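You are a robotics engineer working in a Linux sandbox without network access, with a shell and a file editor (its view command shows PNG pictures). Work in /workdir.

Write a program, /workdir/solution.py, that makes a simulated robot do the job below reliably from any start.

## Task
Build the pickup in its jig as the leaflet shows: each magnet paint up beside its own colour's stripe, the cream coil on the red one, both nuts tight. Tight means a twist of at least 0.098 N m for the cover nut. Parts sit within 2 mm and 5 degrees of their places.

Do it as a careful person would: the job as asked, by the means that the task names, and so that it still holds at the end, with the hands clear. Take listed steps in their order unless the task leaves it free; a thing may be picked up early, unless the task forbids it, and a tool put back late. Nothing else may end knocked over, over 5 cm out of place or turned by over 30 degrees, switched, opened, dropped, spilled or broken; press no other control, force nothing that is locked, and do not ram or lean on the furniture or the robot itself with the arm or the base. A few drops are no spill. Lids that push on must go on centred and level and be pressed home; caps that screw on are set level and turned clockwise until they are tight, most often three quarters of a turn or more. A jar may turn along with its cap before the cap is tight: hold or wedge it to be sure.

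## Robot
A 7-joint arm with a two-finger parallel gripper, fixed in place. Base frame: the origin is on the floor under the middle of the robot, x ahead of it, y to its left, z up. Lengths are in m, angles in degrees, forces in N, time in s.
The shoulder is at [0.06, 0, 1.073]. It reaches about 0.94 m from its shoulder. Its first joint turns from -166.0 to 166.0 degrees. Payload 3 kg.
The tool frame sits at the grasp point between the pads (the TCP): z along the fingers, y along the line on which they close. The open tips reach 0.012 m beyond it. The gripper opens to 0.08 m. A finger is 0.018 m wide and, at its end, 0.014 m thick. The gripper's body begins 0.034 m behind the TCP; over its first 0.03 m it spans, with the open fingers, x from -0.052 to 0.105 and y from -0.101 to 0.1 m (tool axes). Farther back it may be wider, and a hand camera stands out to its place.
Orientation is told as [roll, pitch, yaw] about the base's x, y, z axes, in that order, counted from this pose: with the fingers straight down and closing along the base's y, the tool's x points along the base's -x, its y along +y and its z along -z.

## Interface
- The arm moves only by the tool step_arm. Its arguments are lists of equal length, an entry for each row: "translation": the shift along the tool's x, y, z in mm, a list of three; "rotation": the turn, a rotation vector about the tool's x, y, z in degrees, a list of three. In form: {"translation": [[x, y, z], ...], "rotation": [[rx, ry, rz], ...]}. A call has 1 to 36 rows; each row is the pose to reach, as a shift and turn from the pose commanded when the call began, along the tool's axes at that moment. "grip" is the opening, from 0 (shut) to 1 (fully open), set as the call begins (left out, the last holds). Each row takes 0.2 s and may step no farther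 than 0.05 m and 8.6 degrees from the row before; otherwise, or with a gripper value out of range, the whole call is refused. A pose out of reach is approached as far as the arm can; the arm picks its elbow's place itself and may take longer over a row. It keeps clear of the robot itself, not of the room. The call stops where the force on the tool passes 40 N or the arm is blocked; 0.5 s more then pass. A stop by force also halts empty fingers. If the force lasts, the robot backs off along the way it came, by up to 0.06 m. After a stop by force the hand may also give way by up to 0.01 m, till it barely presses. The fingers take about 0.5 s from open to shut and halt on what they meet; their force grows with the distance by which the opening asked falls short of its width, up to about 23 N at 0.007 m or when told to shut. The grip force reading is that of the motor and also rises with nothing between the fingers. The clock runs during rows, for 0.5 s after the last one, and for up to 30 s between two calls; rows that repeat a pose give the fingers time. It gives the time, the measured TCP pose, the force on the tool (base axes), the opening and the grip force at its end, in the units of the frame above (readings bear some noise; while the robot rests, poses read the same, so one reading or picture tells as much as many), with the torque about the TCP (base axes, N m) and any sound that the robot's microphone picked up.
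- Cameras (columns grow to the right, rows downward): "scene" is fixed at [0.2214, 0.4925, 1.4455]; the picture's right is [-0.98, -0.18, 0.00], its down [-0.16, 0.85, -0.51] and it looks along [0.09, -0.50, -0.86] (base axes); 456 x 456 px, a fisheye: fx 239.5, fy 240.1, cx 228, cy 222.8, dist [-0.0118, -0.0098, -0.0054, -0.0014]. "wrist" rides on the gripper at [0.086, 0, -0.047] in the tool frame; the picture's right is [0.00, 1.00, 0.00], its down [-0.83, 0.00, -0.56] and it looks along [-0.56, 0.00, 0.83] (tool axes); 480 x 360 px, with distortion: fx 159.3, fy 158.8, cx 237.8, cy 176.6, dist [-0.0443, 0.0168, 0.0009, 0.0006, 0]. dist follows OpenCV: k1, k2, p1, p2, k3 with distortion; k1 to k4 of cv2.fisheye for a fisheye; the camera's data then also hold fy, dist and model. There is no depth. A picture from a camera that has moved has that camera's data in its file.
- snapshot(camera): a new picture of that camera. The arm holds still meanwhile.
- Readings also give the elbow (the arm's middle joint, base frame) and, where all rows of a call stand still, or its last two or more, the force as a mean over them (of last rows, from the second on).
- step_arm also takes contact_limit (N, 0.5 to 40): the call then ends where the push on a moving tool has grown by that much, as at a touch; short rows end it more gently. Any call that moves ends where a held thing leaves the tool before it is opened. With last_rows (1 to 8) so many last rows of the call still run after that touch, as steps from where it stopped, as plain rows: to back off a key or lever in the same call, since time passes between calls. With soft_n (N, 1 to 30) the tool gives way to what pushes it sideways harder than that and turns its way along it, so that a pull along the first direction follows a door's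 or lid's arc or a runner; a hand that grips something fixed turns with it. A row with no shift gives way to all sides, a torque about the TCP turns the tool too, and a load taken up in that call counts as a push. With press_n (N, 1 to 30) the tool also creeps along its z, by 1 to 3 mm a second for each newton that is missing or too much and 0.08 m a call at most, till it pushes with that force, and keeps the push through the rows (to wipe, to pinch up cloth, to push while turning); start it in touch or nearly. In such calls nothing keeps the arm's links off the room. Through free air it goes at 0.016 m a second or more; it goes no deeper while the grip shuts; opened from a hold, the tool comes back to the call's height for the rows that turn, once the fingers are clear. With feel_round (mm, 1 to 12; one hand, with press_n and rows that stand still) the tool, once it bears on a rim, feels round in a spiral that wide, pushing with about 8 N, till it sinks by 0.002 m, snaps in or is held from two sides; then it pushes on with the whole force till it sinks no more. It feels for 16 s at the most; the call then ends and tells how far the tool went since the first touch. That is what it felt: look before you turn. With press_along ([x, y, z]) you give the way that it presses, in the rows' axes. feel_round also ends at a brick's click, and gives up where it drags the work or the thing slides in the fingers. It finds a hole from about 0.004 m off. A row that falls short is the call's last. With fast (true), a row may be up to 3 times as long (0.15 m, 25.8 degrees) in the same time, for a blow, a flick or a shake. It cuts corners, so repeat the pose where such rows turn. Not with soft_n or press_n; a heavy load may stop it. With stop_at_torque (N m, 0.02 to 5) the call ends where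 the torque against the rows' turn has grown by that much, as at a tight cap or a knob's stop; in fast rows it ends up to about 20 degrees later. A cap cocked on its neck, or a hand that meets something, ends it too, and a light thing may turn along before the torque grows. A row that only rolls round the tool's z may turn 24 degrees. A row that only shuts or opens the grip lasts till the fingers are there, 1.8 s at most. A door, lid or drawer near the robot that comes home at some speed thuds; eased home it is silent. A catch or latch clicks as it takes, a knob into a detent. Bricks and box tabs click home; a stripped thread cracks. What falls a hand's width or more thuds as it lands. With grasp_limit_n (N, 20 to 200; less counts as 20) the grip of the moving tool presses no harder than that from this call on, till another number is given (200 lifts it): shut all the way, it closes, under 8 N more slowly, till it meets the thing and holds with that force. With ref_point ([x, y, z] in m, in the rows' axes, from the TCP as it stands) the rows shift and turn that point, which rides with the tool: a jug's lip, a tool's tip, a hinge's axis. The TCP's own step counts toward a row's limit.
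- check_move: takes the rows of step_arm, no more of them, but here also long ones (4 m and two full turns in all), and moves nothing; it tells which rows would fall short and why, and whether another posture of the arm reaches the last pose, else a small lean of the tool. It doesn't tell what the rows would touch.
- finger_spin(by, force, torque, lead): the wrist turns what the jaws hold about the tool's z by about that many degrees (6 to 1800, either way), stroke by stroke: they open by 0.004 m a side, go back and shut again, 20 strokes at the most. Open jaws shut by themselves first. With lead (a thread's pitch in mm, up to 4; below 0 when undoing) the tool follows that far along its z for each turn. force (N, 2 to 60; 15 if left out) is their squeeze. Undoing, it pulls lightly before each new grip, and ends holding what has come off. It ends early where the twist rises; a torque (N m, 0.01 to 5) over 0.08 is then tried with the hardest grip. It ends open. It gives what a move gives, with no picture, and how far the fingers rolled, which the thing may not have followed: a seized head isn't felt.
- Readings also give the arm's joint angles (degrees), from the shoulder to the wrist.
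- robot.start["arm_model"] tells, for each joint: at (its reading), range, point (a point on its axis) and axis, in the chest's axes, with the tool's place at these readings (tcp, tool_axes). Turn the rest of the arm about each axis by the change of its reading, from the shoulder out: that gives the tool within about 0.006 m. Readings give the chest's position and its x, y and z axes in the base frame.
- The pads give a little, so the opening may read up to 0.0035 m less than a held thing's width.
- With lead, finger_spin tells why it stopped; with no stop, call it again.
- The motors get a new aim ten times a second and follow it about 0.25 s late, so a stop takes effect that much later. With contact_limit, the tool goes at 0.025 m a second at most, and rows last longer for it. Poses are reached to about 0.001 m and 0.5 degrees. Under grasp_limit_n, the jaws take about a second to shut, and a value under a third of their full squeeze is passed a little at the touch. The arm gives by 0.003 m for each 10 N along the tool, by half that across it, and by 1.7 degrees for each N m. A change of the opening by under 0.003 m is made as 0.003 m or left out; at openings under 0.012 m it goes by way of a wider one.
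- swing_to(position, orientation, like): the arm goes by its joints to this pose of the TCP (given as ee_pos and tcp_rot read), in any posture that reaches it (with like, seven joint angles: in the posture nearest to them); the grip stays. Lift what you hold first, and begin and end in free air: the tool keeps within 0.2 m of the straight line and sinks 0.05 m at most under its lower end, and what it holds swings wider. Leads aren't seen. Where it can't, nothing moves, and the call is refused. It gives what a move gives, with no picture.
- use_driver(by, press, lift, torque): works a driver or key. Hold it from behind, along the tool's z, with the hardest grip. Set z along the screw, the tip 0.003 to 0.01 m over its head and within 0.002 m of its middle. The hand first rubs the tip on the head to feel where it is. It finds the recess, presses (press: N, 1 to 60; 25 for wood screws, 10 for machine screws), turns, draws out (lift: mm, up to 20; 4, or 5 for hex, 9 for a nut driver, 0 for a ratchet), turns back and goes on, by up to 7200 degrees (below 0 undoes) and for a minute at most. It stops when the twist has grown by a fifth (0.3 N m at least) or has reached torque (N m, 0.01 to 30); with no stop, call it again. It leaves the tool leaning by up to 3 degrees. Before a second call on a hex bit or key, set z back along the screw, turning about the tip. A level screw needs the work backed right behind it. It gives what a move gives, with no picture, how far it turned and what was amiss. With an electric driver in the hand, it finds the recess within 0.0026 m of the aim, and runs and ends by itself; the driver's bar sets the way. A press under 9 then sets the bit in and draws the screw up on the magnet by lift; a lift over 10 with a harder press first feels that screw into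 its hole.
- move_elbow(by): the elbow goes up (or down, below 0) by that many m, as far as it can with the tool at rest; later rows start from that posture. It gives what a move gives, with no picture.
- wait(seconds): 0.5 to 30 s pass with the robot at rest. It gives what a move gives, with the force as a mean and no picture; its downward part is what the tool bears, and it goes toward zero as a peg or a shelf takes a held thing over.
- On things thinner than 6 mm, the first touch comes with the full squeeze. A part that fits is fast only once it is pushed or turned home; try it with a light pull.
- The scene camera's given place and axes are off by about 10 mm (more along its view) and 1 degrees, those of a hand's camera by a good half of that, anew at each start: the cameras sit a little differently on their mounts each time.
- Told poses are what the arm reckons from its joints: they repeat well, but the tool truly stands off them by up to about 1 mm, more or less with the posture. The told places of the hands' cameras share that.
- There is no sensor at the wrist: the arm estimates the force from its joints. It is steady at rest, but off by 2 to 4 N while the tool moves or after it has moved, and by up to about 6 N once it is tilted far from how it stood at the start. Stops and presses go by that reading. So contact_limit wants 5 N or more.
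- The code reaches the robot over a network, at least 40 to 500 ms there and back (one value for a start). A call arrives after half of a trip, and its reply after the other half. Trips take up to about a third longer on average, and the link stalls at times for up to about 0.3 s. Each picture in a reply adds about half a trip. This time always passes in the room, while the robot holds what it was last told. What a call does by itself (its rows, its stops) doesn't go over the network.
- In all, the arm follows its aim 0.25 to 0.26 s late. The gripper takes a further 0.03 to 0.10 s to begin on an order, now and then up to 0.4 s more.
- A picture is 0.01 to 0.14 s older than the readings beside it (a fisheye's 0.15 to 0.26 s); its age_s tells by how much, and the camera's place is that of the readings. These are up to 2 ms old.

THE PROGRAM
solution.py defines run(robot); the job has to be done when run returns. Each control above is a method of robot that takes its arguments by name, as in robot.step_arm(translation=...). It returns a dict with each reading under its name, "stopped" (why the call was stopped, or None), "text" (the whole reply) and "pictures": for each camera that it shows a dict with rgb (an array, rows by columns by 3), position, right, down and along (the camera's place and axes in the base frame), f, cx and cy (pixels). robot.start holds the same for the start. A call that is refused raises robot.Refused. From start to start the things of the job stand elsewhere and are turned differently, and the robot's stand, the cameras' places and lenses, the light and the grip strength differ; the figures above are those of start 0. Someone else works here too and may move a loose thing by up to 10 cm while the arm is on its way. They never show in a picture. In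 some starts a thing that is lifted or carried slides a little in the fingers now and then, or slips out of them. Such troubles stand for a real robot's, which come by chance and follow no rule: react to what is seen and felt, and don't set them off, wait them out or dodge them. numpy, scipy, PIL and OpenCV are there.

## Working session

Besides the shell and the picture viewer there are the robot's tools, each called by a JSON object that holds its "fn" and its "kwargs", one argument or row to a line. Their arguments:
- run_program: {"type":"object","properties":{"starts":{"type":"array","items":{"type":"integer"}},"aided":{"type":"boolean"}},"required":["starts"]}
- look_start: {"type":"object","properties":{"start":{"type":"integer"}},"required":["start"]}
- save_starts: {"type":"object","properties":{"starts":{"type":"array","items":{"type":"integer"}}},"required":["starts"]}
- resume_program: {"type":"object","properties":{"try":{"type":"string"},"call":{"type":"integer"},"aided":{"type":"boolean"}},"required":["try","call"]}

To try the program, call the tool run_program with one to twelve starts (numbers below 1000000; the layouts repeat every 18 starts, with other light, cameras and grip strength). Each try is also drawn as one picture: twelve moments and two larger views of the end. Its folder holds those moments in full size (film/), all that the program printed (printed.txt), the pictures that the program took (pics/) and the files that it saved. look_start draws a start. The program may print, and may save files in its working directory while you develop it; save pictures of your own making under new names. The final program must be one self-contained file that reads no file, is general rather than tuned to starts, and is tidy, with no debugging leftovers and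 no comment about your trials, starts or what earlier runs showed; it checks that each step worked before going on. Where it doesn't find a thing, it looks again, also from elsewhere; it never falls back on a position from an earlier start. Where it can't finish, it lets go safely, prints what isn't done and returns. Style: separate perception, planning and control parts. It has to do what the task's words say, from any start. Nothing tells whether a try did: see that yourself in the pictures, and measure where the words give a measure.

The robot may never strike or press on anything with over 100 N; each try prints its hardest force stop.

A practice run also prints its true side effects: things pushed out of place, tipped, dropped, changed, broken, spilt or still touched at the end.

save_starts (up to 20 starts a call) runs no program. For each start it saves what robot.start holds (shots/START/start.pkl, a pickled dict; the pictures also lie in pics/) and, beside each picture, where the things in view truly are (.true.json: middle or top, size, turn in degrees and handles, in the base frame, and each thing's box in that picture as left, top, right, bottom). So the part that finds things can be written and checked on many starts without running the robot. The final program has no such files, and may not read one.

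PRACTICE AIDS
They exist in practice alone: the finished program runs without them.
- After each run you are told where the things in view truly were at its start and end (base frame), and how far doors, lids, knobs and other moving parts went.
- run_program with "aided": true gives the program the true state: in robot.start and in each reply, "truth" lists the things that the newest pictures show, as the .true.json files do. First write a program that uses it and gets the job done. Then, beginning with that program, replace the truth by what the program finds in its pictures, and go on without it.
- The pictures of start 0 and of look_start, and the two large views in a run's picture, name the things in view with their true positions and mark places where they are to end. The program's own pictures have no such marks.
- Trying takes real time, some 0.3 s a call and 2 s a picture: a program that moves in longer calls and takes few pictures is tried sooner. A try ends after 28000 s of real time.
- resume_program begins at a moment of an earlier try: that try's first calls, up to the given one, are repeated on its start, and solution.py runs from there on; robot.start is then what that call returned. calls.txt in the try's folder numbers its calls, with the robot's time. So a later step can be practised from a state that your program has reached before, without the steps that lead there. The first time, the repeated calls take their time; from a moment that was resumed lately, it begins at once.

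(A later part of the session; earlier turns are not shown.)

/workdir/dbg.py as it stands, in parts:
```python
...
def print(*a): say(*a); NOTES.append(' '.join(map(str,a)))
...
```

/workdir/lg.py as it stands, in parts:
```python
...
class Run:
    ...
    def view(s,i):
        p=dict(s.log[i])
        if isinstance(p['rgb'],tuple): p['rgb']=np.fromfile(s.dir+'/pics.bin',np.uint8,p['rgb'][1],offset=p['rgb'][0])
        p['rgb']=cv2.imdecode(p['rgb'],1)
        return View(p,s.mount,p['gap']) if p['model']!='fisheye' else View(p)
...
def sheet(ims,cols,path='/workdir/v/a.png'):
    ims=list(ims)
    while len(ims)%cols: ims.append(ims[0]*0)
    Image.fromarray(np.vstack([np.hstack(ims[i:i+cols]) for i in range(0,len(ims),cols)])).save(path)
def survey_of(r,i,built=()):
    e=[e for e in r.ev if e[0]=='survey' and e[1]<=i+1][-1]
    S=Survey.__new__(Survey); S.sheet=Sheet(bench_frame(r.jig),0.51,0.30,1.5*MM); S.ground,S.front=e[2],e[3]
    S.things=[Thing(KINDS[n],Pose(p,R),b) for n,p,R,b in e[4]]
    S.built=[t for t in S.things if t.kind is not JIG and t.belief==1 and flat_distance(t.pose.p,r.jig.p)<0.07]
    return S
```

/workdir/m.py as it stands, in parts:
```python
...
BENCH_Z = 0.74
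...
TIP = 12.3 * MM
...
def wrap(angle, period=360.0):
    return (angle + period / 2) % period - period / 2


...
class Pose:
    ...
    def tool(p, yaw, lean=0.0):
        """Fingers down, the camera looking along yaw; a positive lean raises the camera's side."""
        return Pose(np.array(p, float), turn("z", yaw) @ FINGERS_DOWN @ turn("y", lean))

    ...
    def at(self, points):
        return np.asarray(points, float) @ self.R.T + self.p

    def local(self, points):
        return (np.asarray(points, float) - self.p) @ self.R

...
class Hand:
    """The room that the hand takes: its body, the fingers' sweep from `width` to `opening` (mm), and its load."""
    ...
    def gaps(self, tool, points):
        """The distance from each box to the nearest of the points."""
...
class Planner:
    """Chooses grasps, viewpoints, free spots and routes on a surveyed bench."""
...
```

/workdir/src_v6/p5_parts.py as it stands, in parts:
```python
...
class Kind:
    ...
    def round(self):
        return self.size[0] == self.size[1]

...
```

{"fn": "run_program", "kwargs": {
  "starts": [1078,1079,1080,1082,1083,1084],
  "aided": true
}}

```text
start 1078: the program ran to its end; ended at 1955 s after 904 calls; force stops 0; side effects: none; picture: runs/047_start1078/film.png
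truly, at the start (base frame, m): baseplate middle [0.187, 0.497, 0.758], turned -42.0 degrees; red magnet middle [0.255, 0.746, 0.757], turned -31.0 degrees; cream coil middle [0.453, 0.311, 0.747], turned 6.0 degrees; blue magnet middle [0.283, 0.792, 0.757], turned -31.0 degrees; black coil middle [0.5, 0.376, 0.747], turned -43.0 degrees; pole piece middle [0.421, 0.713, 0.75], turned -131.0 degrees; pole piece middle [0.11, 0.635, 0.75], turned -72.0 degrees; pole piece middle [0.299, 0.521, 0.75], turned -55.0 degrees; pole piece middle [0.459, 0.66, 0.75], turned -82.0 degrees; pole piece middle [0.324, 0.458, 0.75], turned 85.0 degrees; pole piece middle [0.308, 0.419, 0.75], turned 173.0 degrees; pole piece middle [0.326, 0.672, 0.745], turned -135.0 degrees; pole piece middle [0.087, 0.609, 0.75], turned -113.0 degrees; pole piece middle [0.277, 0.449, 0.75], turned 109.0 degrees; pickup cover middle [0.543, 0.439, 0.748], turned -48.0 degrees; cover nut middle [0.535, 0.529, 0.745], turned 59.0 degrees
truly, at the end (base frame, m): pickup cover middle [0.387, 0.578, 0.769], turned 135.0 degrees; cover nut middle [0.431, 0.536, 0.783], turned 45.0 degrees; cover nut middle [0.344, 0.621, 0.783], turned -144.0 degrees; pickup leaflet middle [0.646, 0.754, 0.873], turned -34.0 degrees; magnet rest middle [0.269, 0.769, 0.747], turned -31.0 degrees; pole holder middle [0.182, 0.663, 0.748], turned -45.0 degrees; burnt valve middle [0.622, 0.315, 0.786], turned -45.0 degrees; valve holder middle [0.622, 0.315, 0.75], turned -41.0 degrees
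['1x SLIP pole piece step 13', '1x Setback: the pole piece has slipped from the fingers', '1x The pickup is built.']
END todo 0 calls 904 pics 316 t 1955.2 MB 571 cpu 92

start 1079: the program ran to its end; ended at 1811 s after 932 calls; force stops 0; side effects: none; picture: runs/047_start1079/film.png
truly, at the start (base frame, m): baseplate middle [0.374, 0.25, 0.758], turned -167.0 degrees; red magnet middle [0.446, 0.528, 0.757], turned -54.0 degrees; cream coil middle [0.589, 0.073, 0.747], turned 98.0 degrees; blue magnet middle [0.49, 0.56, 0.757], turned -54.0 degrees; black coil middle [0.607, 0.211, 0.747], turned -111.0 degrees; pole piece middle [0.174, 0.504, 0.75], turned 36.0 degrees; pole piece middle [0.214, 0.328, 0.75], turned -130.0 degrees; pole piece middle [0.265, 0.311, 0.75], turned -150.0 degrees; pole piece middle [0.337, 0.51, 0.75], turned -17.0 degrees; pole piece middle [0.405, 0.406, 0.75], turned 139.0 degrees; pole piece middle [0.157, 0.379, 0.75], turned 91.0 degrees; pickup cover middle [0.795, 0.219, 0.748], turned -139.0 degrees; cover nut middle [0.618, 0.457, 0.745], turned 3.0 degrees; cover nut middle [0.678, 0.197, 0.745], turned -62.0 degrees; pole holder middle [0.289, 0.416, 0.748], turned -45.0 degrees; magnet rest middle [0.468, 0.544, 0.747], turned -54.0 degrees
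truly, at the end (base frame, m): pickup cover middle [0.494, 0.33, 0.769], turned -45.0 degrees; cover nut middle [0.45, 0.374, 0.783], turned 47.0 degrees; cover nut middle [0.536, 0.288, 0.783], turned -18.0 degrees; pickup leaflet middle [0.734, 0.559, 0.873], turned -49.0 degrees; magnet rest middle [0.468, 0.544, 0.747], turned -54.0 degrees; pole holder middle [0.289, 0.416, 0.748], turned -45.0 degrees; burnt valve middle [0.728, 0.068, 0.786], turned -45.0 degrees; valve holder middle [0.728, 0.068, 0.75], turned -41.0 degrees
["1x Setback: the cream coil isn't where it was seen", '1x Setback: the fingers met something over the cream coil', "1x Setback: the pole piece isn't where it was seen", '1x The pickup is built.']
END todo 0 calls 932 pics 329 t 1811.0 MB 651 cpu 116

start 1080: the program ran to its end; ended at 1302 s after 789 calls; force stops 2, the hardest at 40 N; side effects: none; picture: runs/047_start1080/film.png
truly, at the start (base frame, m): baseplate middle [0.312, 0.402, 0.758], turned 144.0 degrees; red magnet middle [0.283, 0.62, 0.757], turned -43.0 degrees; cream coil middle [0.411, 0.239, 0.747], turned 138.0 degrees; blue magnet middle [0.32, 0.66, 0.757], turned -43.0 degrees; black coil middle [0.494, 0.247, 0.747], turned 145.0 degrees; pole piece middle [0.343, 0.776, 0.75], turned 97.0 degrees; pole piece middle [0.465, 0.435, 0.762], turned -87.0 degrees; pole piece middle [0.369, 0.305, 0.75], turned 88.0 degrees; pole piece middle [0.426, 0.632, 0.75], turned -116.0 degrees; pickup cover middle [0.572, 0.374, 0.748], turned -9.0 degrees; cover nut middle [0.703, 0.417, 0.745], turned -130.0 degrees; cover nut middle [0.742, 0.382, 0.745], turned 174.0 degrees; cage nut middle [0.734, 0.11, 0.905], turned -45.0 degrees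; burnt valve middle [0.658, 0.209, 0.786], turned -45.0 degrees; valve holder middle [0.658, 0.209, 0.75], turned -41.0 degrees; rectifier valve middle [0.761, 0.083, 0.843], turned -45.0 degrees
truly, at the end (base frame, m): baseplate middle [0.34, 0.424, 0.758], turned 139.0 degrees; red magnet middle [0.283, 0.62, 0.757], turned -43.0 degrees; cream coil middle [0.411, 0.239, 0.747], turned 138.0 degrees; blue magnet middle [0.32, 0.66, 0.757], turned -43.0 degrees; pole piece middle [0.211, 0.412, 0.75], turned -146.0 degrees; pole piece middle [0.178, 0.473, 0.75], turned 177.0 degrees; pole piece middle [0.153, 0.457, 0.75], turned -82.0 degrees; pole piece middle [0.1, 0.58, 0.75], turned 120.0 degrees; pole piece middle [0.119, 0.517, 0.75], turned 156.0 degrees; pole piece middle [0.343, 0.776, 0.75], turned 97.0 degrees; pole piece middle [0.54, 0.505, 0.75], turned -134.0 degrees; pole piece middle [0.369, 0.305, 0.75], turned 88.0 degrees; pole piece middle [0.426, 0.632, 0.75], turned -116.0 degrees; pole holder middle [0.218, 0.557, 0.748], turned -45.0 degrees; magnet rest middle [0.302, 0.64, 0.747], turned -43.0 degrees; pickup leaflet middle [0.614, 0.664, 0.873], turned -48.0 degrees
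['3x SLIP baseplate step 0', '3x Setback: the baseplate has slipped from the fingers', '7x Setback: the fingers met something over the baseplate', '1x Not done: fitting a baseplate, fitting a red magnet, fitting a blue ma']
END todo 18 calls 789 pics 330 t 1301.9 MB 696 cpu 250

start 1082: the program ran to its end; ended at 1748 s after 980 calls; force stops 1, the hardest at 40 N; side effects: none; picture: runs/047_start1082/film.png
truly, at the start (base frame, m): baseplate middle [0.467, 0.143, 0.758], turned -57.0 degrees; red magnet middle [0.447, 0.437, 0.757], turned -38.0 degrees; cream coil middle [0.676, -0.031, 0.747], turned -66.0 degrees; blue magnet middle [0.48, 0.479, 0.757], turned -38.0 degrees; black coil middle [0.591, 0.067, 0.747], turned 93.0 degrees; pole piece middle [0.314, 0.457, 0.75], turned -130.0 degrees; pole piece middle [0.243, 0.38, 0.75], turned 52.0 degrees; pole piece middle [0.617, 0.319, 0.75], turned 151.0 degrees; pole piece middle [0.579, 0.397, 0.75], turned 39.0 degrees; pole piece middle [0.345, 0.207, 0.75], turned 108.0 degrees; pole piece middle [0.349, 0.447, 0.75], turned -108.0 degrees; pole piece middle [0.408, 0.226, 0.75], turned -31.0 degrees; pole piece middle [0.564, 0.239, 0.762], turned -143.0 degrees; pole piece middle [0.615, 0.18, 0.762], turned -169.0 degrees; pickup cover middle [0.736, 0.166, 0.748], turned -37.0 degrees; cover nut middle [0.722, 0.334, 0.745], turned -80.0 degrees
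truly, at the end (base frame, m): baseplate middle [0.564, 0.26, 0.77], turned -45.0 degrees; pickup cover middle [0.564, 0.26, 0.769], turned -45.0 degrees; cover nut middle [0.521, 0.303, 0.783], turned -15.0 degrees; cover nut middle [0.607, 0.217, 0.783], turned -33.0 degrees; pickup leaflet middle [0.736, 0.512, 0.873], turned -44.0 degrees; magnet rest middle [0.463, 0.458, 0.747], turned -38.0 degrees; pole holder middle [0.359, 0.345, 0.748], turned -45.0 degrees; burnt valve middle [0.799, -0.003, 0.786], turned -45.0 degrees; valve holder middle [0.799, -0.003, 0.75], turned -41.0 degrees
['1x SLIP baseplate step 0', '1x Setback: the baseplate has slipped from the fingers', '1x SLIP pole piece step 5', '1x Setback: the pole piece has slipped from the fingers', '1x The pickup is built.']
END todo 0 calls 980 pics 354 t 1747.9 MB 657 cpu 96

start 1083: the program ran to its end; ended at 1620 s after 911 calls; force stops 0; side effects: none; picture: runs/047_start1083/film.png
truly, at the start (base frame, m): baseplate middle [0.593, 0.153, 0.758], turned 21.0 degrees; red magnet middle [0.747, 0.446, 0.757], turned -103.0 degrees; cream coil middle [0.606, -0.092, 0.747], turned 38.0 degrees; blue magnet middle [0.8, 0.434, 0.757], turned -103.0 degrees; black coil middle [0.619, 0.032, 0.747], turned 122.0 degrees; pole piece middle [0.6, 0.518, 0.75], turned 31.0 degrees; pole piece middle [0.564, 0.249, 0.75], turned 94.0 degrees; pole piece middle [0.655, 0.23, 0.75], turned 152.0 degrees; pole piece middle [0.579, 0.325, 0.75], turned 46.0 degrees; pole piece middle [0.752, 0.176, 0.762], turned -132.0 degrees; pole piece middle [0.566, 0.485, 0.75], turned -107.0 degrees; pole piece middle [0.558, -0.019, 0.75], turned 164.0 degrees; pickup cover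 middle [0.753, -0.033, 0.748], turned 82.0 degrees; cover nut middle [0.868, 0.174, 0.745], turned -112.0 degrees; cover nut middle [0.894, 0.07, 0.745], turned 125.0 degrees; burnt valve middle [0.713, -0.167, 0.786], turned -90.0 degrees
truly, at the end (base frame, m): baseplate middle [0.733, 0.185, 0.77], turned 90.0 degrees; pickup cover middle [0.733, 0.185, 0.769], turned -90.0 degrees; cover nut middle [0.733, 0.124, 0.783], turned -134.0 degrees; cover nut middle [0.733, 0.246, 0.783], turned 105.0 degrees; pickup leaflet middle [1.035, 0.117, 0.873], turned -94.0 degrees; pole holder middle [0.648, 0.39, 0.748], turned -90.0 degrees; magnet rest middle [0.773, 0.44, 0.747], turned -103.0 degrees; burnt valve middle [0.713, -0.167, 0.786], turned -90.0 degrees; valve holder middle [0.713, -0.167, 0.75], turned -86.0 degrees
['1x The pickup is built.']
END todo 0 calls 911 pics 316 t 1620.4 MB 435 cpu 52

start 1084: the program ran to its end; ended at 1832 s after 941 calls; force stops 0; side effects: none; picture: runs/047_start1084/film.png
truly, at the start (base frame, m): baseplate middle [0.28, 0.476, 0.758], turned 61.0 degrees; red magnet middle [0.297, 0.791, 0.757], turned -23.0 degrees; cream coil middle [0.387, 0.346, 0.747], turned -100.0 degrees; blue magnet middle [0.317, 0.84, 0.757], turned -23.0 degrees; black coil middle [0.495, 0.38, 0.747], turned -51.0 degrees; pole piece middle [0.074, 0.709, 0.75], turned 46.0 degrees; pole piece middle [0.165, 0.559, 0.75], turned -149.0 degrees; pole piece middle [0.023, 0.743, 0.75], turned -105.0 degrees; pole piece middle [0.268, 0.589, 0.75], turned 45.0 degrees; pickup cover middle [0.572, 0.451, 0.748], turned -64.0 degrees; pole holder middle [0.183, 0.663, 0.748], turned -45.0 degrees
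truly, at the end (base frame, m): pickup cover middle [0.387, 0.579, 0.769], turned -45.0 degrees; cover nut middle [0.344, 0.621, 0.783], turned 73.0 degrees; cover nut middle [0.431, 0.536, 0.783], turned 128.0 degrees; pickup leaflet middle [0.67, 0.736, 0.873], turned -51.0 degrees; magnet rest middle [0.31, 0.813, 0.747], turned -22.0 degrees; pole holder middle [0.183, 0.663, 0.748], turned -45.0 degrees; burnt valve middle [0.622, 0.315, 0.786], turned -45.0 degrees; valve holder middle [0.622, 0.315, 0.75], turned -41.0 degrees
["1x Setback: the hand can't get at the nut", '1x The pickup is built.']
END todo 0 calls 941 pics 328 t 1831.4 MB 560 cpu 90
```

```bash
cd /workdir; grep -v "lower off\|straighten\|look_over_bench" runs/047_start1080/trace.txt | sed -n 3,200p | grep -n -A75 -m1 "fetch baseplate" | cut -c1-200; grep -h -o " N [0-9.]*" runs/047_start10*/trace.txt | sort | uniq -c
```

```text
15:[104|47] fetch baseplate(0, 0, 0)
16-[104|47]  visit baseplate[ -29. -127.  -12.]b1.61
17-[106|48]      seen baseplate 1 shown 0.92 moved [-0.4 -0.1] -0.9 | true [-0.9 -1.1  0. ] -179.9 tilt 0
18-[108|49]       seen baseplate 2 shown 0.81 moved [-0.1 -0.1] -0.1 | true [-0.8 -1.   0. ] -179.8 tilt 0
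19-[113|51]     gap 52.8 N 34.0 grasp [-26.    0.   19.3] tilt 0
20-[114|51]   SLIP at [ -54. -133.   18.] from [ -54. -133.    6.] dt 1.9 rows 5
21-[114|51]     ! step_arm stopped in row 5: the held thing left the tool; the commanded pose is  F [-0.4, 0.6, 0.0] gap 0.0008 []
22-[114|51] Setback: the baseplate has slipped from the fingers
23-[114|51] recover
24-[117|51]  retrieve
25-[138|61]      FOUND baseplate [ -28. -128.   -5.] upright z [0. 0. 1.] bench True down False | true [-1.  -0.3 10.9] tilt 0 yaw 0
26-[138|61]   visit baseplate[ -28. -128.  -12.]b3.00
27-[140|62]       seen baseplate 1 shown 0.92 moved [-0.2  0.5] 0.2 | true [-0.8 -0.8  0. ] 0.1 tilt 0
28-[187|83]  [('cover', 176, 36, -12, 1.93), ('basep', -29, -127, -12, 1.59), ('cream', 157, -173, -12, 1.81), ('black', 209, -109, -12, 1.81), ('red m', -204, 6, 2, 1.87), ('blue ', -206, 60, 2, 1.83
29-[187|83]    NOT FOUND baseplate [(-29, -129, 6, 0)]
30-[191|84]     ! step_arm stopped in row 10: the force on the tool changed by as much as was ask F [-0.2, -0.2, 2.1] gap 0.0 []
31-[192|85] touch 0.0
32-[196|86] fetch baseplate(0, 0, 0)
33-[196|86]  visit baseplate[ -29. -127.  -12.]b1.59
34-[198|87]      seen baseplate 1 shown 0.90 moved [-0.8 -0.6] -1.2 | true [-0.6 -0.8  0. ] -179.8 tilt 0
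35-[200|88]       seen baseplate 2 shown 0.81 moved [0.1 0. ] 0.0 | true [-0.7 -0.8  0. ] -179.8 tilt 0
36-[205|90]     gap 52.8 N 33.8 grasp [-26.    0.   19.3] tilt 0
37-[206|90] insert baseplate(0, 0, 0)
38-[207|90]  SLIP at [-44. -84.  34.] from [ -54. -134.   18.] dt 1.5 rows 9
39-[207|90]    ! step_arm stopped in row 4: the held thing left the tool; the commanded pose is  F [-0.5, 0.9, 0.5] gap 0.0 []
40-[207|90] Setback: the baseplate has slipped from the fingers
41-[207|90] recover
42-[210|90]  retrieve
43-[231|100]      FOUND baseplate [ -29. -127.   -5.] upright z [0. 0. 1.] bench True down False | true [ 0.2 -0.4 10.9] tilt 0 yaw 0
44-[231|100]   visit baseplate[ -29. -127.  -12.]b3.00
45-[233|101]       seen baseplate 1 shown 0.84 moved [0.4 0.3] -0.0 | true [-0.2 -0.7  0. ] 0.0 tilt 0
46-[280|122]  [('cover', 176, 36, -12, 1.95), ('basep', -29, -127, -12, 1.8), ('cream', 156, -173, -12, 1.78), ('black', 209, -109, -12, 1.78), ('red m', -204, 6, 2, 1.84), ('blue ', -206, 60, 2, 1.84
47-[284|123]     ! step_arm stopped in row 10: the force on the tool changed by as much as was ask F [-0.3, 0.0, 2.0] gap 0.0 []
48-[285|124] touch 0.2
49-[289|125] fetch baseplate(0, 0, 0)
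50-[289|125]  visit baseplate[ -29. -127.  -12.]b1.80
51-[291|126]      seen baseplate 1 shown 0.88 moved [0.1 0. ] -0.4 | true [-0.2 -0.5  0. ] 180.0 tilt 0
52-[293|127]       seen baseplate 2 shown 0.83 moved [-0.  0.] 0.0 | true [-0.1 -0.5  0. ] 180.0 tilt 0
53-[298|129]     gap 52.8 N 34.1 grasp [-26.    0.   19.3] tilt 0
54-[299|129] insert baseplate(0, 0, 0)
55-[300|129]  SLIP at [-30. -20.  34.] from [ -54. -132.   19.] dt 2.0 rows 9
56-[300|129]    ! step_arm stopped in row 6: the held thing left the tool; the commanded pose is  F [0.0, -0.2, -1.0] gap 0.0 []
57-[300|129] Setback: the baseplate has slipped from the fingers
58-[300|129] recover
59-[303|129]  retrieve
60-[324|139]      FOUND baseplate [-24. -93.  -5.] upright z [0. 0. 1.] bench True down False | true [-0.9 -0.2 10.9] tilt 0 yaw -1
61-[324|139]   visit baseplate[-24. -93. -12.]b3.00
62-[326|140]       seen baseplate 1 shown 0.82 moved [-0.3  0.8] -0.0 | true [-0.7 -1.   0. ] -0.5 tilt 0
63-[373|161]  [('cover', 176, 36, -12, 1.97), ('basep', -24, -92, -12, 1.87), ('cream', 157, -173, -12, 1.84), ('black', 209, -109, -12, 1.81), ('red m', -204, 6, 2, 1.84), ('blue ', -206, 60, 2, 1.8)
64-[377|162]     ! step_arm stopped in row 10: the force on the tool passed its limit at 40 N (the F [0.2, 0.8, 0.2] gap 0.0 []
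65-[378|163] touch -0.3
66-[382|164] fetch baseplate(0, 0, 0)
67-[382|164]  visit baseplate[-24. -92. -12.]b1.87
68-[384|165]      seen baseplate 1 shown 0.82 moved [-0.3  0.3] 0.1 | true [-0.7 -0.9  0. ] 179.4 tilt 0
69-[384|165]  move_aside baseplate[-24. -92. -12.]b1.87
70-[384|165]   make_room baseplate[-24. -92. -12.]b1.87
71-[384|165]    lift_off
72-[388|166]        ! step_arm stopped in row 8: the force on the tool changed by as much as was aske F [-0.7, 0.0, 1.6] gap 0.0568 []
73-[389|167] Setback: the fingers met something over the baseplate
74-[389|167] recover
75-[439|188]  [('cover', 175, 36, -12, 1.95), ('basep', -24, -93, -12, 1.84), ('cream', 156, -173, -12, 1.82), ('black', 209, -109, -12, 1.85), ('red m', -204, 6, 2, 1.88), ('blue ', -206, 60, 2, 1.8)
76-[443|189]     ! step_arm stopped in row 10: the force on the tool changed by as much as was ask F [0.0, 1.4, 0.8] gap 0.0 []
77-[444|190] touch -0.0
78-[448|191] fetch baseplate(0, 0, 0)
79-[448|191]  visit baseplate[-24. -93. -12.]b1.84
80-[450|192]      seen baseplate 1 shown 0.82 moved [-0.3  0.4] 0.0 | true [-0.6 -0.8  0. ] 179.4 tilt 0
81-[450|192]  move_aside baseplate[-24. -93. -12.]b1.84
82-[450|192]   make_room baseplate[-24. -93. -12.]b1.84
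83-[450|192]    lift_off
84-[454|193]        ! step_arm stopped in row 9: the force on the tool changed by as much as was aske F [-0.2, 1.5, 0.0] gap 0.0598 []
85-[455|194] Setback: the fingers met something over the baseplate
86-[455|194] recover
87-[505|215]  [('cover', 176, 36, -12, 1.91), ('basep', -24, -92, -12, 1.84), ('cream', 156, -173, -12, 1.92), ('black', 209, -109, -12, 1.81), ('red m', -204, 6, 2, 1.87), ('blue ', -205, 60, 2, 1.8)
88-[509|216]     ! step_arm stopped in row 10: the force on the tool changed by as much as was ask F [-0.8, 0.6, 0.2] gap 0.0 []
89-[510|217] touch 0.2
90-[514|218] fetch baseplate(0, 0, 0)
      3  N 
      1  N 30.3
      3  N 30.6
      1  N 30.7
      3  N 30.8
      2  N 30.9
      4  N 31.0
      1  N 31.1
      5  N 31.2
      2  N 31.5
      1  N 31.6
      1  N 33.8
      1  N 34.0
      1  N 34.1
      1  N 34.6
      1  N 35.4
      1  N 35.6
      1  N 35.7
      1  N 35.8
      4  N 35.9
      4  N 36.0
      1  N 36.1
      4  N 36.2
      2  N 36.3
      2  N 36.4
      1  N 36.6
      1  N 36.7
      1  N 38.4
      1  N 38.6
      1  N 38.7
      1  N 38.8
      5  N 39.0
      3  N 39.1
      3  N 39.2
      2  N 39.3
      2  N 39.4
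      1  N 39.6
      2  N 41.5
      3  N 41.7
      3  N 41.8
      4  N 41.9
      4  N 42.0
      1  N 42.1
      4  N 42.2
      1  N 42.3
      1  N 42.4
      1  N 42.6
      2  N 42.7
      1  N 44.5
      1  N 44.6
      5  N 44.7
      2  N 44.8
      4  N 44.9
      5  N 45.0
      1  N 45.1
      3  N 45.2
      3  N 45.3
      1  N 45.4
      1  N 45.9
```

```bash
cd /workdir && grep -A3 "lift_off" runs/047_start1080/trace.txt | grep "lower off\|! step" | cut -c1-160; for s in 1078 1079 1080 1082 1083 1084; do echo $s $(grep -o " N [0-9.]*" runs/047_start$s/trace.txt | cut -d' ' -f3 | head -5 | tr '\n' ' '); done; sed -n 1,75p src/p5_parts.py; cat > t69.py <<'E'
from lg import *
r=Run(47,1080)
idx=[i for i,p in enumerate(r.log) if p['tag'].endswith('lift_off/lower')]
for i in idx:
    v=r.view(i); print(i,(r.jig.local(v.tool.at([0,0,TIP]))*1000).round(1),round(v.tool.tilt),round(wrap(v.tool.yaw-r.jig.yaw)),r.log[i]['gap'])
sheet([cv2.resize(r.view(i).rgb.astype(np.uint8)[::-1,::-1],(600,450)) for i in (165,idx[0]-1,idx[0],idx[2])],2)
E
python3 t69.py
```

```text
[388|166]        ! step_arm stopped in row 8: the force on the tool changed by as much as was aske F [-0.7, 0.0, 1.6] gap 0.0568 []
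[389|167]     lower off [0.24 0.3  8.09]
[454|193]        ! step_arm stopped in row 9: the force on the tool changed by as much as was aske F [-0.2, 1.5, 0.0] gap 0.0598 []
[455|194]     lower off [0.12 0.   7.5 ]
[520|220]        ! step_arm stopped in row 8: the force on the tool changed by as much as was aske F [-0.8, 0.4, 1.1] gap 0.0568 []
[521|221]     lower off [ 0.37 -0.2   7.77]
[586|247]        ! step_arm stopped in row 8: the force on the tool changed by as much as was aske F [-1.1, 0.4, -0.1] gap 0.0568 []
[587|248]     lower off [-0.82  0.18  7.7 ]
[652|274]        ! step_arm stopped in row 8: the force on the tool changed by as much as was aske F [-0.7, -0.3, 1.5] gap 0.057 []
[653|275]     lower off [ 0.48 -0.1   7.97]
[718|301]        ! step_arm stopped in row 9: the force on the tool changed by as much as was aske F [0.5, 0.4, 1.0] gap 0.0596 []
[719|302]     lower off [0.36 0.2  7.68]
[784|328]        ! step_arm stopped in row 9: the force on the tool changed by as much as was aske F [-0.1, -0.1, 1.5] gap 0.0568 []
[785|329]     lower off [0.53 0.57 7.59]
1078 35.9 35.4 35.6 36.3 36.4
1079 39.2 38.4 39.4 39.6 39.1
1080 34.6 34.0 33.8 34.1
1082 31.2 31.5 31.0 30.9 30.7
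1083 45.0 44.9 44.7 45.2 44.8
1084 42.0 41.9 42.1 42.2 41.7
# ======================================================================================
# Perception: what the parts look like (mm, from the middle of each part's underside)
# ======================================================================================

STUD_XS = (-61.0, 61.0)
ROW_Y = 12.8
HOLE_XS = (-36, -18, 0, 18, 36)


def studs_outline(eye):
    return joined([flanks(x, 0, 10, 23.1, 4.4, eye, YELLOWER) + ring(x, 0, 23.1, 4.4, YELLOWER).far_side(eye)
                   for x in STUD_XS])


def baseplate_outline(eye):
    rim = oblong(0, 0, 14.2, 100.6, 52.6, EITHER).far_side(eye)
    foot = oblong(0, 0, 0, 100.6, 52.6, EITHER).near_side(eye)
    return (rim.only((np.abs(rim.points[:, 0]) > 17 * MM) & (np.abs(rim.points[:, 1]) > 9 * MM))
            + foot.only(np.abs(foot.points[:, 1]) > 9 * MM) + studs_outline(eye))


def magnet_outline(paint):
    return lambda eye: oblong(0, 0, 6.1, 94.0, 19.4, paint)


def coil_outline(shade):
    def outline(eye):
        top = oblong(0, 0, 14.2, 95.3, 22.4, shade)
        top = top.only((np.abs(top.points[:, 0]) < 37 * MM) | (np.abs(top.points[:, 1]) < 3 * MM))
        holes = [ring(x, 0, 14.2, 4.95, DARKER) for x in HOLE_XS]
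        return joined([top if shade is BRIGHTER else top.far_side(eye)] + holes)
    return outline


def cover_outline(eye):
    sides = oblong(0, 0, 16.6, 105.1, 57.6, DARKER).far_side(eye) + oblong(0, 0, 0, 105.1, 57.6, DARKER).near_side(eye)
    holes = [ring(x, y, 16.6, 5.57, DARKER, 16) for x in HOLE_XS for y in (-ROW_Y, ROW_Y)]
    holes += [ring(x, 0, 16.6, 2.6, EITHER, 12) for x in STUD_XS]
    return joined([sides.only(np.abs(sides.points[:, 1]) > 17 * MM)] + holes)


def nut_outline(eye):
    return ring(0, 0, 11, 7.5, BRIGHTER + YELLOWER, 32) + ring(0, 0, 11, 2.2, DARKER, 12)


def tumbled_nut_outline(eye):
    """From the nut's middle, whichever way up it is."""
    face = np.copysign(5.5, eye[2])
    return (ring(0, 0, face, 7.5, EITHER) + ring(0, 0, face, 2.2, DARKER, 12)
            + ring(0, 0, -face, 7.5, EITHER).near_side(eye) + flanks(0, 0, -5.5, 5.5, 7.5, eye, YELLOWER))


def lying_pole_outline(eye):
    return oblong(0, 0, 7.5, 20, 7.2, WARMER)


def rest_outline(eye):
    return oblong(0, 0, 5, 120, 96, WARMER).far_side(eye) + oblong(0, 0, 0, 120, 96, WARMER).near_side(eye)


def holder_outline(eye):
    return joined([ring(k * 33, y, 16, 5.3, DARKER, 12) for k in range(-2, 3) for y in (-18, 18)])


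def bar(material, length, width):
    """Pattern of a bar: terms (weight, material, x, y, length, width)."""
    return [(1, material, 0, 0, length - 3, width - 3)] + [
        term for side in (-1, 1) for term in ((-0.3, material, 0, side * (width / 2 + 5), length, 4),
                                              (-0.2, material, side * (length / 2 + 5), 0, 4, width))]


def spot(material, diameter):
    """Pattern of a disc."""
    return [(1.45, material, 0, 0, 0.7 * diameter, 0.7 * diameter), (-1.5, material, 0, 0, 2 * diameter, 2 * diameter)]

167 [-52.4 -94.3   0.6] 0 -176 0.0568
194 [-62.3 -95.4  -0. ] 0 4 0.0598
221 [-51.8 -94.4   0.5] 0 -176 0.0568
248 [-53.  -94.9   0.3] 0 5 0.0568
275 [-51.8 -94.    0.5] 0 -175 0.057
302 [-62.1 -95.2   0.2] 0 5 0.0596
329 [-52.2 -93.7   0.2] 0 -176 0.0568
```

View /workdir/v/a.png

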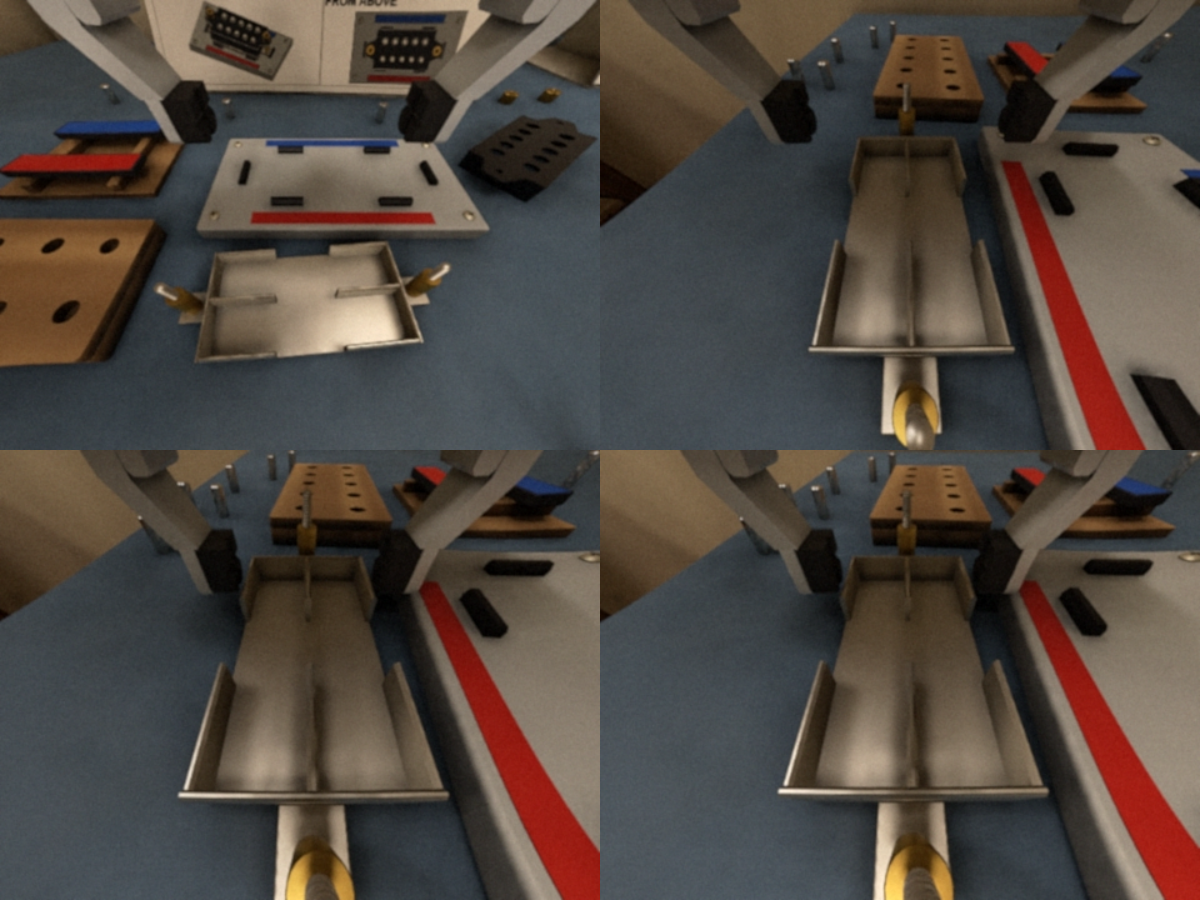

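```bash
cd /workdir && sed -n 76,192p src/p5_parts.py; cat src/p6_lost.py | sed -n 1,75p
```

```text
@dataclass(frozen=True, eq=False)
class Kind:
    name: str
    size: tuple
    outline: object = None
    pattern: list = ()
    face: float = 15     # the height at which the pattern shows
    blocks: list = ()    # (x, y, length, width, top), where the plain box of `size` is too coarse
    body: tuple = ()     # its size without its ears

    @property
    def round(self):
        return self.size[0] == self.size[1]

    @property
    def small(self):
        return self.size[0] <= 20

    @property
    def part(self):
        """The kind of part that it is, however it lies."""
        return POLE if self is LYING_POLE else self

    @property
    def solid(self):
        return self.blocks or [(0, 0, *self.size)]

    @cached_property
    def tops(self):
        """Points (m) spread over the upper faces."""
        points = np.array([(x + along, y + across, top) for x, y, length, width, top in self.solid
                           for along in np.linspace(-length / 2, length / 2, int(length / 3) + 2)
                           for across in np.linspace(-width / 2, width / 2, int(width / 3) + 2)])
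        if self.round:
            points[:, :2] /= np.maximum(2 * np.linalg.norm(points[:, :2], axis=1, keepdims=True) / self.size[0], 1)
        return points * MM

    @property
    def half(self):
        """Half the size of the body, in m."""
        return np.array(self.body or self.size) * MM / 2

    @cache
    def skin(self, grown=0.0):
        """Points all over the body, from its middle, and their outward normals, as long as their areas (mm2)."""
        half = self.half / MM + grown
        spacing = max(2.0, np.sqrt(8 * half @ np.roll(half, 1) / 450))
        points, normals = [], []
        for axis, side in product(range(3), (-1, 1)):
            ticks = [np.arange(1 - count, count, 2) / count for count in np.ceil(2 * half / spacing)]
            ticks[axis] = [side]
            face = np.array(list(product(*ticks))) * half
            outward, area = np.tile(side * np.eye(3)[axis], (len(face), 1)), 4 * half.prod() / half[axis] / len(face)
            radius = np.linalg.norm(face[:, :2], axis=1, keepdims=True)
            if self.round and axis < 2:
                outward, area = face * (1, 1, 0) / radius, area * np.pi / 4
                face = face * UP + half[0] * outward
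            keep = (radius[:, 0] < half[0]) | (axis < 2) | (not self.round)
            points.append(face[keep] * MM)
            normals.append(outward[keep] * area)
        return np.vstack(points), np.vstack(normals)


def mirrored(*blocks):
    """The blocks with their mirror images in both axes."""
    return sorted({(i * x, j * y, *size) for x, y, *size in blocks for i in (-1, 1) for j in (-1, 1)})


BASEPLATE = Kind("baseplate", (136, 52.6, 36), baseplate_outline,
                 bar("pale", 101, 53) + [(0.4, "brass", x, 0, 10, 10) for x in STUD_XS], 8,
                 mirrored((0, 0, 101, 53, 2), (59.5, 0, 17, 16, 2), (33.6, 25.5, 33.6, 1.8, 14.2),
                          (33.6, 0, 33.6, 1.8, 14.2), (49.5, 0, 1.8, 53, 14.2), (61, 0, 9, 9, 23.1), (61, 0, 4, 4, 36)),
                 body=(101, 53, 14.2))
RED_MAGNET = Kind("red magnet", (96, 22, 6), magnet_outline(REDDER), bar("red", 94, 20), 6)
BLUE_MAGNET = Kind("blue magnet", (96, 22, 6), magnet_outline(BLUER), bar("blue", 94, 20), 6)
MAGNETS = (RED_MAGNET, BLUE_MAGNET)
CREAM_COIL = Kind("cream coil", (96, 22.4, 14), coil_outline(BRIGHTER),
                  bar("pale", 96, 23) + [(-0.1, "pale", x, 0, 5, 5) for x in HOLE_XS] + [(0.3, "pale", 0, 0, 90, 20)])
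BLACK_COIL = Kind("black coil", (96, 22.4, 14), coil_outline(DARKER), bar("dark", 96, 23))
COILS = (CREAM_COIL, BLACK_COIL)
COVER = Kind("cover", (142, 57.6, 16.6), cover_outline, [(1, "dark", 0, 0, 101, 54)] + [
    (weight, "dark", side * x, side * y, length, width) for side in (-1, 1)
    for weight, x, y, length, width in ((-0.3, 0, 35, 105, 4), (0.1, 62, 0, 12, 12))], 15,
             [(0, 0, 106, 58, 16.6), (0, 0, 142, 26, 16.6)], body=(105, 57.6, 16.6))
REST = Kind("magnet rest", (120, 96, 14), rest_outline, bar("wood or paint", 120, 96), 8,
            mirrored((0, 0, 120, 96, 5), (29, 0, 8, 96, 14)))
HOLDER = Kind("pole holder", (170, 76, 16), holder_outline, bar("wood", 170, 76))
JIG = Kind("jig", (186, 100, 12), blocks=mirrored((0, 0, 186, 100, 12), (37, 29.8, 22, 5, 17), (71, 0, 5, 24, 17)))
NUT = Kind("nut", (15, 15, 11), nut_outline, spot("brass", 15), 11)
POLE = Kind("pole piece", (9.5, 9.5, 20), face=20)
LYING_POLE = Kind("lying pole piece", (20, 9.5, 9.5), lying_pole_outline, bar("steel", 20, 9), 8)


@dataclass(eq=False)
class Thing:
    kind: Kind
    pose: Pose
    belief: float = 1.0

    @property
    def top(self):
        return self.pose.p[2] + self.kind.size[2] * MM

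    def plan(self, sheet, margin=0.0):
        """The cells under each of its blocks, with the height of the block's top."""
        return [(sheet.covered(self.pose @ Pose.level([x * MM, y * MM, 0]), length + 2 * margin, width + 2 * margin),
                 self.pose.p[2] + top * MM) for x, y, length, width, top in self.kind.solid]

    def footprint(self, sheet, margin=0.0):
        return np.any([cells for cells, _ in self.plan(sheet, margin)], 0)


def footprints(things, sheet, margin=0.0):
    return np.any([sheet.blank()] + [thing.footprint(sheet, margin) for thing in things], 0)




# ======================================================================================
# Perception: a part that has fallen, and may lie any way up and on anything
# ======================================================================================

BARE, WOODEN, WORK, UNKNOWN = range(4)
OVERTURNED = Pose(np.zeros(3), turn("x", 180))


@dataclass
class Fallen:
    kind: Kind
    middle: Pose    # its z axis points out of a magnet's paint, and out of what is thought to be a nut's top

    @staticmethod
    def like(thing):
        """The same for a part that is known."""
        middle = thing.pose.lifted(thing.kind.half[2])
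        if thing.kind is LYING_POLE:
            middle = Pose(middle.p, middle.R @ turn("y", 90))
        return Fallen(thing.kind.part, middle)

    @property
    def skin(self):
        return self.middle.at(self.kind.skin()[0])

    @property
    def lie(self):
        """One of "upright", "sideways" and "askew"."""
        slopes = np.degrees(np.arccos(np.minimum(np.abs(self.middle.R[2]), 1)))
        leeway = 25 if self.kind.small else 10
        if slopes[2] < leeway:
            return "upright"
        return "sideways" if (slopes[2] > 90 - leeway if self.kind.round else slopes[1] < leeway) else "askew"

    @property
    def on_bench(self):
        height = self.kind.half[2 if self.lie == "upright" else 1]
        return self.lie != "askew" and self.middle.p[2] < BENCH_Z + height + 3 * MM

    @property
    def upside_down(self):
        return self.kind in (NUT, *MAGNETS) and self.middle.R[2, 2] < 0

    @property
    def yaw(self):
        """The heading of its length."""
        return bearing(self.middle.R[:, 2 if self.kind.round else 0])

    def is_at(self, seat):
        """Whether it may have dropped into a seat; of a pole in its hole too little shows to tell how it stands."""
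        off = flat_distance(self.middle.p, seat.p)
        if self.kind.small:
            return off < 6 * MM
        level = self.lie == "upright" and not self.upside_down
        return level and off < 2.5 * MM and abs(wrap(self.yaw - seat.yaw, 180)) < 4

    def thing(self):
        """The level part that stands for it."""
        kind = LYING_POLE if self.kind is POLE and self.lie != "upright" else self.kind
        foot = BENCH_Z if self.on_bench else self.skin[:, 2].min()
        return Thing(kind, Pose.level(self.middle.p, self.yaw).at_height(foot), 3.0)


@dataclass
class Record:
    """Views of the jig from a time when the work was in order, and the loose parts that stood on it then."""
    views: list
    strays: list


class Witness:
    """One view's evidence on a sheet: 1 where it shows something that shouldn't be there, -1 where it doesn't."""
```

```bash
cd /workdir && grep -B16 -A22 "can't get at" runs/047_start1084/trace.txt | grep -v "lower off\|straighten" | cut -c1-220; echo; grep -B12 -A16 "met something" runs/047_start1079/trace.txt | grep -v "straighten" | cut -c1-260;  grep -B4 "cream coil isn't" runs/047_start1079/trace.txt | cut -c1-200
```

```text
[784|281]   wring 90.0
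[787|281]      ! step_arm stopped in row 2: the torque grew by the amount asked; the commanded p F [-0.7, -0.5, 0.4] gap 0.0149 []
[788|281]   wring 2.1
[791|281]      ! step_arm stopped in row 2: the torque grew by the amount asked; the commanded p F [0.5, -1.6, -0.5] gap 0.0149 []
[792|281]   wring 2.6
[799|282]      ! step_arm stopped in row 10: the force on the tool changed by as much as was ask F [0.8, -0.2, -1.7] gap 0.0 []
[800|283]  touch 0.5
[812|287] tick_off nut(-61.0, 0, 25)
[812|287] fetch nut(61.0, 0, 25)
[812|287]  visit nut[356.  56. -12.]b1.82
[814|288]      seen nut 1 shown 0.91 moved [-0.1  0.2] 0.0 | true [ 0.2  0.8 -0.5]  tilt 0
[814|288]  move_aside nut[356.  56. -12.]b1.82
[814|288]   make_room nut[356.  56. -12.]b1.82
[814|288]    lift_off
[814|288]     drag
[814|288] Setback: the hand can't get at the nut
[814|288] recover
[817|288]  look_over_bench
[864|309]  [('magne', -221, 112, -12, 1.72), ('nut', 356, 56, -12, 1.84)]
[864|309] fetch nut(61.0, 0, 25)
[864|309]  visit nut[356.  56. -12.]b1.84
[866|310]      seen nut 1 shown 0.89 moved [0.3 0.2] 0.0 | true [-0.1  0.7 -0.5]  tilt 0
[866|310]  move_aside nut[356.  57. -12.]b1.84
[868|311]        seen nut 2 shown 0.93 moved [ 0.  -0.1] 0.0 | true [-0.1  0.8 -0.5]  tilt 0
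[873|313]      gap 14.3 N 41.8 grasp [-10.6   6.1  17. ] tilt 42
[874|313]   set_down
[876|314]      held nut [-0.8 -0.3 -0.5] tilt 0 vs 0 
[878|315]       held nut [-1.1 -0.  -0.2] tilt 0 vs 0 
[881|315]  visit nut[285.  60. -12.]b3.00
[883|316]      seen nut 1 shown 1.00 moved [ 0.1 -0.3] 0.0 | true [-0.3  1.2 -0.5]  tilt 0
[885|317]       seen nut 2 shown 0.99 moved [-0.2  0.1] 0.0 | true [-0.1  1.1 -0.5]  tilt 0
[890|319]     gap 14.9 N 41.9 grasp [ 0.   0.  16.3] tilt 0
[891|319] insert nut(61.0, 0, 25)
[893|320]    held nut [-1.1 -1.3 -0.4] tilt 0 vs 0 

[294|118]     visit cream coil[ 307. -125.  -12.]b3.00
[296|119]         seen cream coil 1 shown 1.00 moved [0.1 0.3] 0.7 | true [-0.3 -0.7  0. ] -0.7 tilt 0
[298|120]         seen cream coil 2 shown 1.00 moved [-0.1 -0.1] -0.1 | true [-0.2 -0.5  0. ] -0.6 tilt 0
[298|120]        way round 2.00 -1
[298|120]  visit cream coil[ 307. -124.  -12.]b3.00
[300|121]      seen cream coil 1 shown 1.00 moved [-0.1  0.4] 0.0 | true [-0.1 -0.9  0. ] -0.7 tilt 0
[302|122]      seen cream coil 2 shown 1.00 moved [-0.  -0.1] -0.0 | true [-0.1 -0.8  0. ] -0.6 tilt 0
[302|122]     way round 2.00 -1
[302|122]  move_aside cream coil[ 307. -124.  -12.]b3.00
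[305|123]        seen cream coil 3 shown 0.94 moved [0.1 0. ] -0.0 | true [-0.2 -0.8  0. ] -0.6 tilt 0
[307|123]        ! step_arm stopped in row 9: the force on the tool changed by as much as was aske F [-1.6, 0.4, -2.9] gap 0.033 []
[308|124]     lower off [ 0.1  -0.94  6.37]
[308|124] Setback: the fingers met something over the cream coil
[308|124] recover
[311|124]  look_over_bench
[358|145]  [('cover', 292, 135, -12, 2.07), ('cream', 306, -124, -12, 2.0), ('magne', -169, 134, -12, 1.85), ('nut', -1, 177, -12, 2.06), ('nut', 225, 36, -12, 2.0), ('pole ', -195, -200, -12, 2.51), ('pole ', -271, -204, -12, 2.47), ('pole ', -116, -11, -12, 
[358|145]    NOT FOUND pole piece [(-272, -205, -2, 0), (-237, 15, -2, 0), (-196, -200, -2, 0), (-148, -176, -2, 0), (-116, -10, -2, 0), (-63, 104, -2, 0), (-34, 131, -2, 0), (5, 118, -2, 0), (108, 4, -7, 90)]
[358|145] fetch cream coil(0, -12.8, 8)
[358|145]  visit cream coil[ 306. -124.  -12.]b2.00
[360|146]      seen cream coil 1 shown 1.00 moved [ 0.4 -0.2] 0.1 | true [-0.3 -0.6  0. ] -0.5 tilt 0
[362|147]      seen cream coil 2 shown 1.00 moved [-0.  -0.1] 0.0 | true [-0.3 -0.5  0. ] -0.5 tilt 0
[362|147]     way round 2.00 -1
[362|147]  move_aside cream coil[ 307. -124.  -12.]b2.00
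[364|148]        seen cream coil 3 shown 0.99 moved [ 0. -0.] -0.0 | true [-0.3 -0.4  0. ] -0.5 tilt 0
[367|149]     lower off [ 0.22 -0.45  0.22]
[369|150]      gap 21.8 N 39.1 grasp [-23.    0.   21.7] tilt 24
[370|150]   set_down
[372|151]      held cream coil [-0.7 -0.6 -0.4] tilt 0 vs 0 yaw 0
[216|86] tick_off black coil(0, 12.8, 8)
[216|86] fetch cream coil(0, -12.8, 8)
[216|86]  visit cream coil[ 249. -115.  -12.]b1.97
[218|87]      seen cream coil 1 shown 0.19 moved [ 0.3 -1.5] -1.1 | true [ 59.5 -58.7   0. ] 0.1 tilt 0
[218|87] Setback: the cream coil isn't where it was seen
```

```bash
cd /workdir && cat > t69.py <<'E'
from lg import *
r=Run(47,1079)
for i in (123,124,149):
    v=r.view(i); print(i,(r.jig.local(v.tool.at([0,0,TIP]))*1000).round(1),round(v.tool.tilt),round(wrap(v.tool.yaw-r.jig.yaw)),r.log[i]['gap'],r.log[i]['joints'])
S=survey_of(r,120); P=Planner(S,[]); v=r.view(124)
print(Hand(33,22.4).gaps(v.tool,S.clutter)*1000)
for t in r.log[120]['truth']+r.log[124]['truth']+r.log[20]['truth']+r.log[26]['truth']:
    if 'pole' not in t['name']: print(t['name'],(r.jig.local(t['centre'])*1000).round(),t['size'])
g=cv2.cvtColor(((S.ground-BENCH_Z).clip(0,0.15)/0.15*255).astype(np.uint8)[::-1],8)[:, 280:]
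q=S.sheet.frame.local(v.tool.at(Hand(33,22.4).corners[:16]))
for a in q: cv2.circle(g,(int((a[0]-S.sheet.x[0])/S.sheet.cell)-280,int(g.shape[0]-1-(a[1]-S.sheet.y[0])/S.sheet.cell)),2,(255,0,0),-1)
sheet([cv2.resize(r.view(i).rgb.astype(np.uint8)[::-1,::-1],(600,450)) for i in (119,124,26)]+[cv2.resize(g,(600,450))],2)
E
python3 t69.py | sort -u
```

```text
123 [ 321.  -135.8   17.8] 36 -37 0.0801 [-145.6, -51.6, 131.7, 109.1, 76.1, 76.6, 26.7]
124 [ 321.4 -135.5    0.8] 36 -37 0.033 [-144.2, -55.6, 130.1, 108.2, 79.9, 78.1, 25.2]
149 [ 321.4 -135.5   -1.9] 24 143 0.033 [14.7, 39.2, -19.4, 113.6, 52.9, 47.1, -141.8]
[ 8.563 15.598  7.475 15.194 22.112  7.627 15.392 22.367]
amplifier chassis [570.   2.  74.] [0.3, 0.204, 0.173]
baseplate [ -27. -142.    6.] [0.136, 0.053, 0.036]
baseplate [ 0. -0. 18.] [0.136, 0.053, 0.036]
black coil [ 1. 13. 15.] [0.096, 0.023, 0.014]
black coil [165.  -5.  -5.] [0.096, 0.023, 0.014]
blue magnet [ 0. 12.  5.] [0.096, 0.022, 0.006]
blue magnet [-164.  159.    5.] [0.096, 0.022, 0.006]
burnt valve [352. -21.  34.] [0.03, 0.03, 0.075]
cage nut [476. -37. 153.] [0.022, 0.022, 0.011]
cage nut [664. -37. 153.] [0.022, 0.022, 0.011]
cover nut [ -1. 176.  -7.] [0.015, 0.015, 0.011]
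cover nut [225.  35.  -7.] [0.015, 0.015, 0.011]
cream coil [ 250. -116.   -5.] [0.096, 0.023, 0.014]
cream coil [ 307. -125.   -5.] [0.096, 0.023, 0.014]
pickup cover [292. 133.  -4.] [0.142, 0.058, 0.016]
power valve [568. -37.  94.] [0.036, 0.036, 0.091]
rectifier valve [514. -37.  91.] [0.03, 0.03, 0.085]
red magnet [  1. -12.   5.] [0.096, 0.022, 0.006]
red magnet [-173.  105.    5.] [0.096, 0.022, 0.006]
valve cage [570. -37. 112.] [0.22, 0.068, 0.132]
valve holder [352. -21.  -2.] [0.07, 0.07, 0.021]
```

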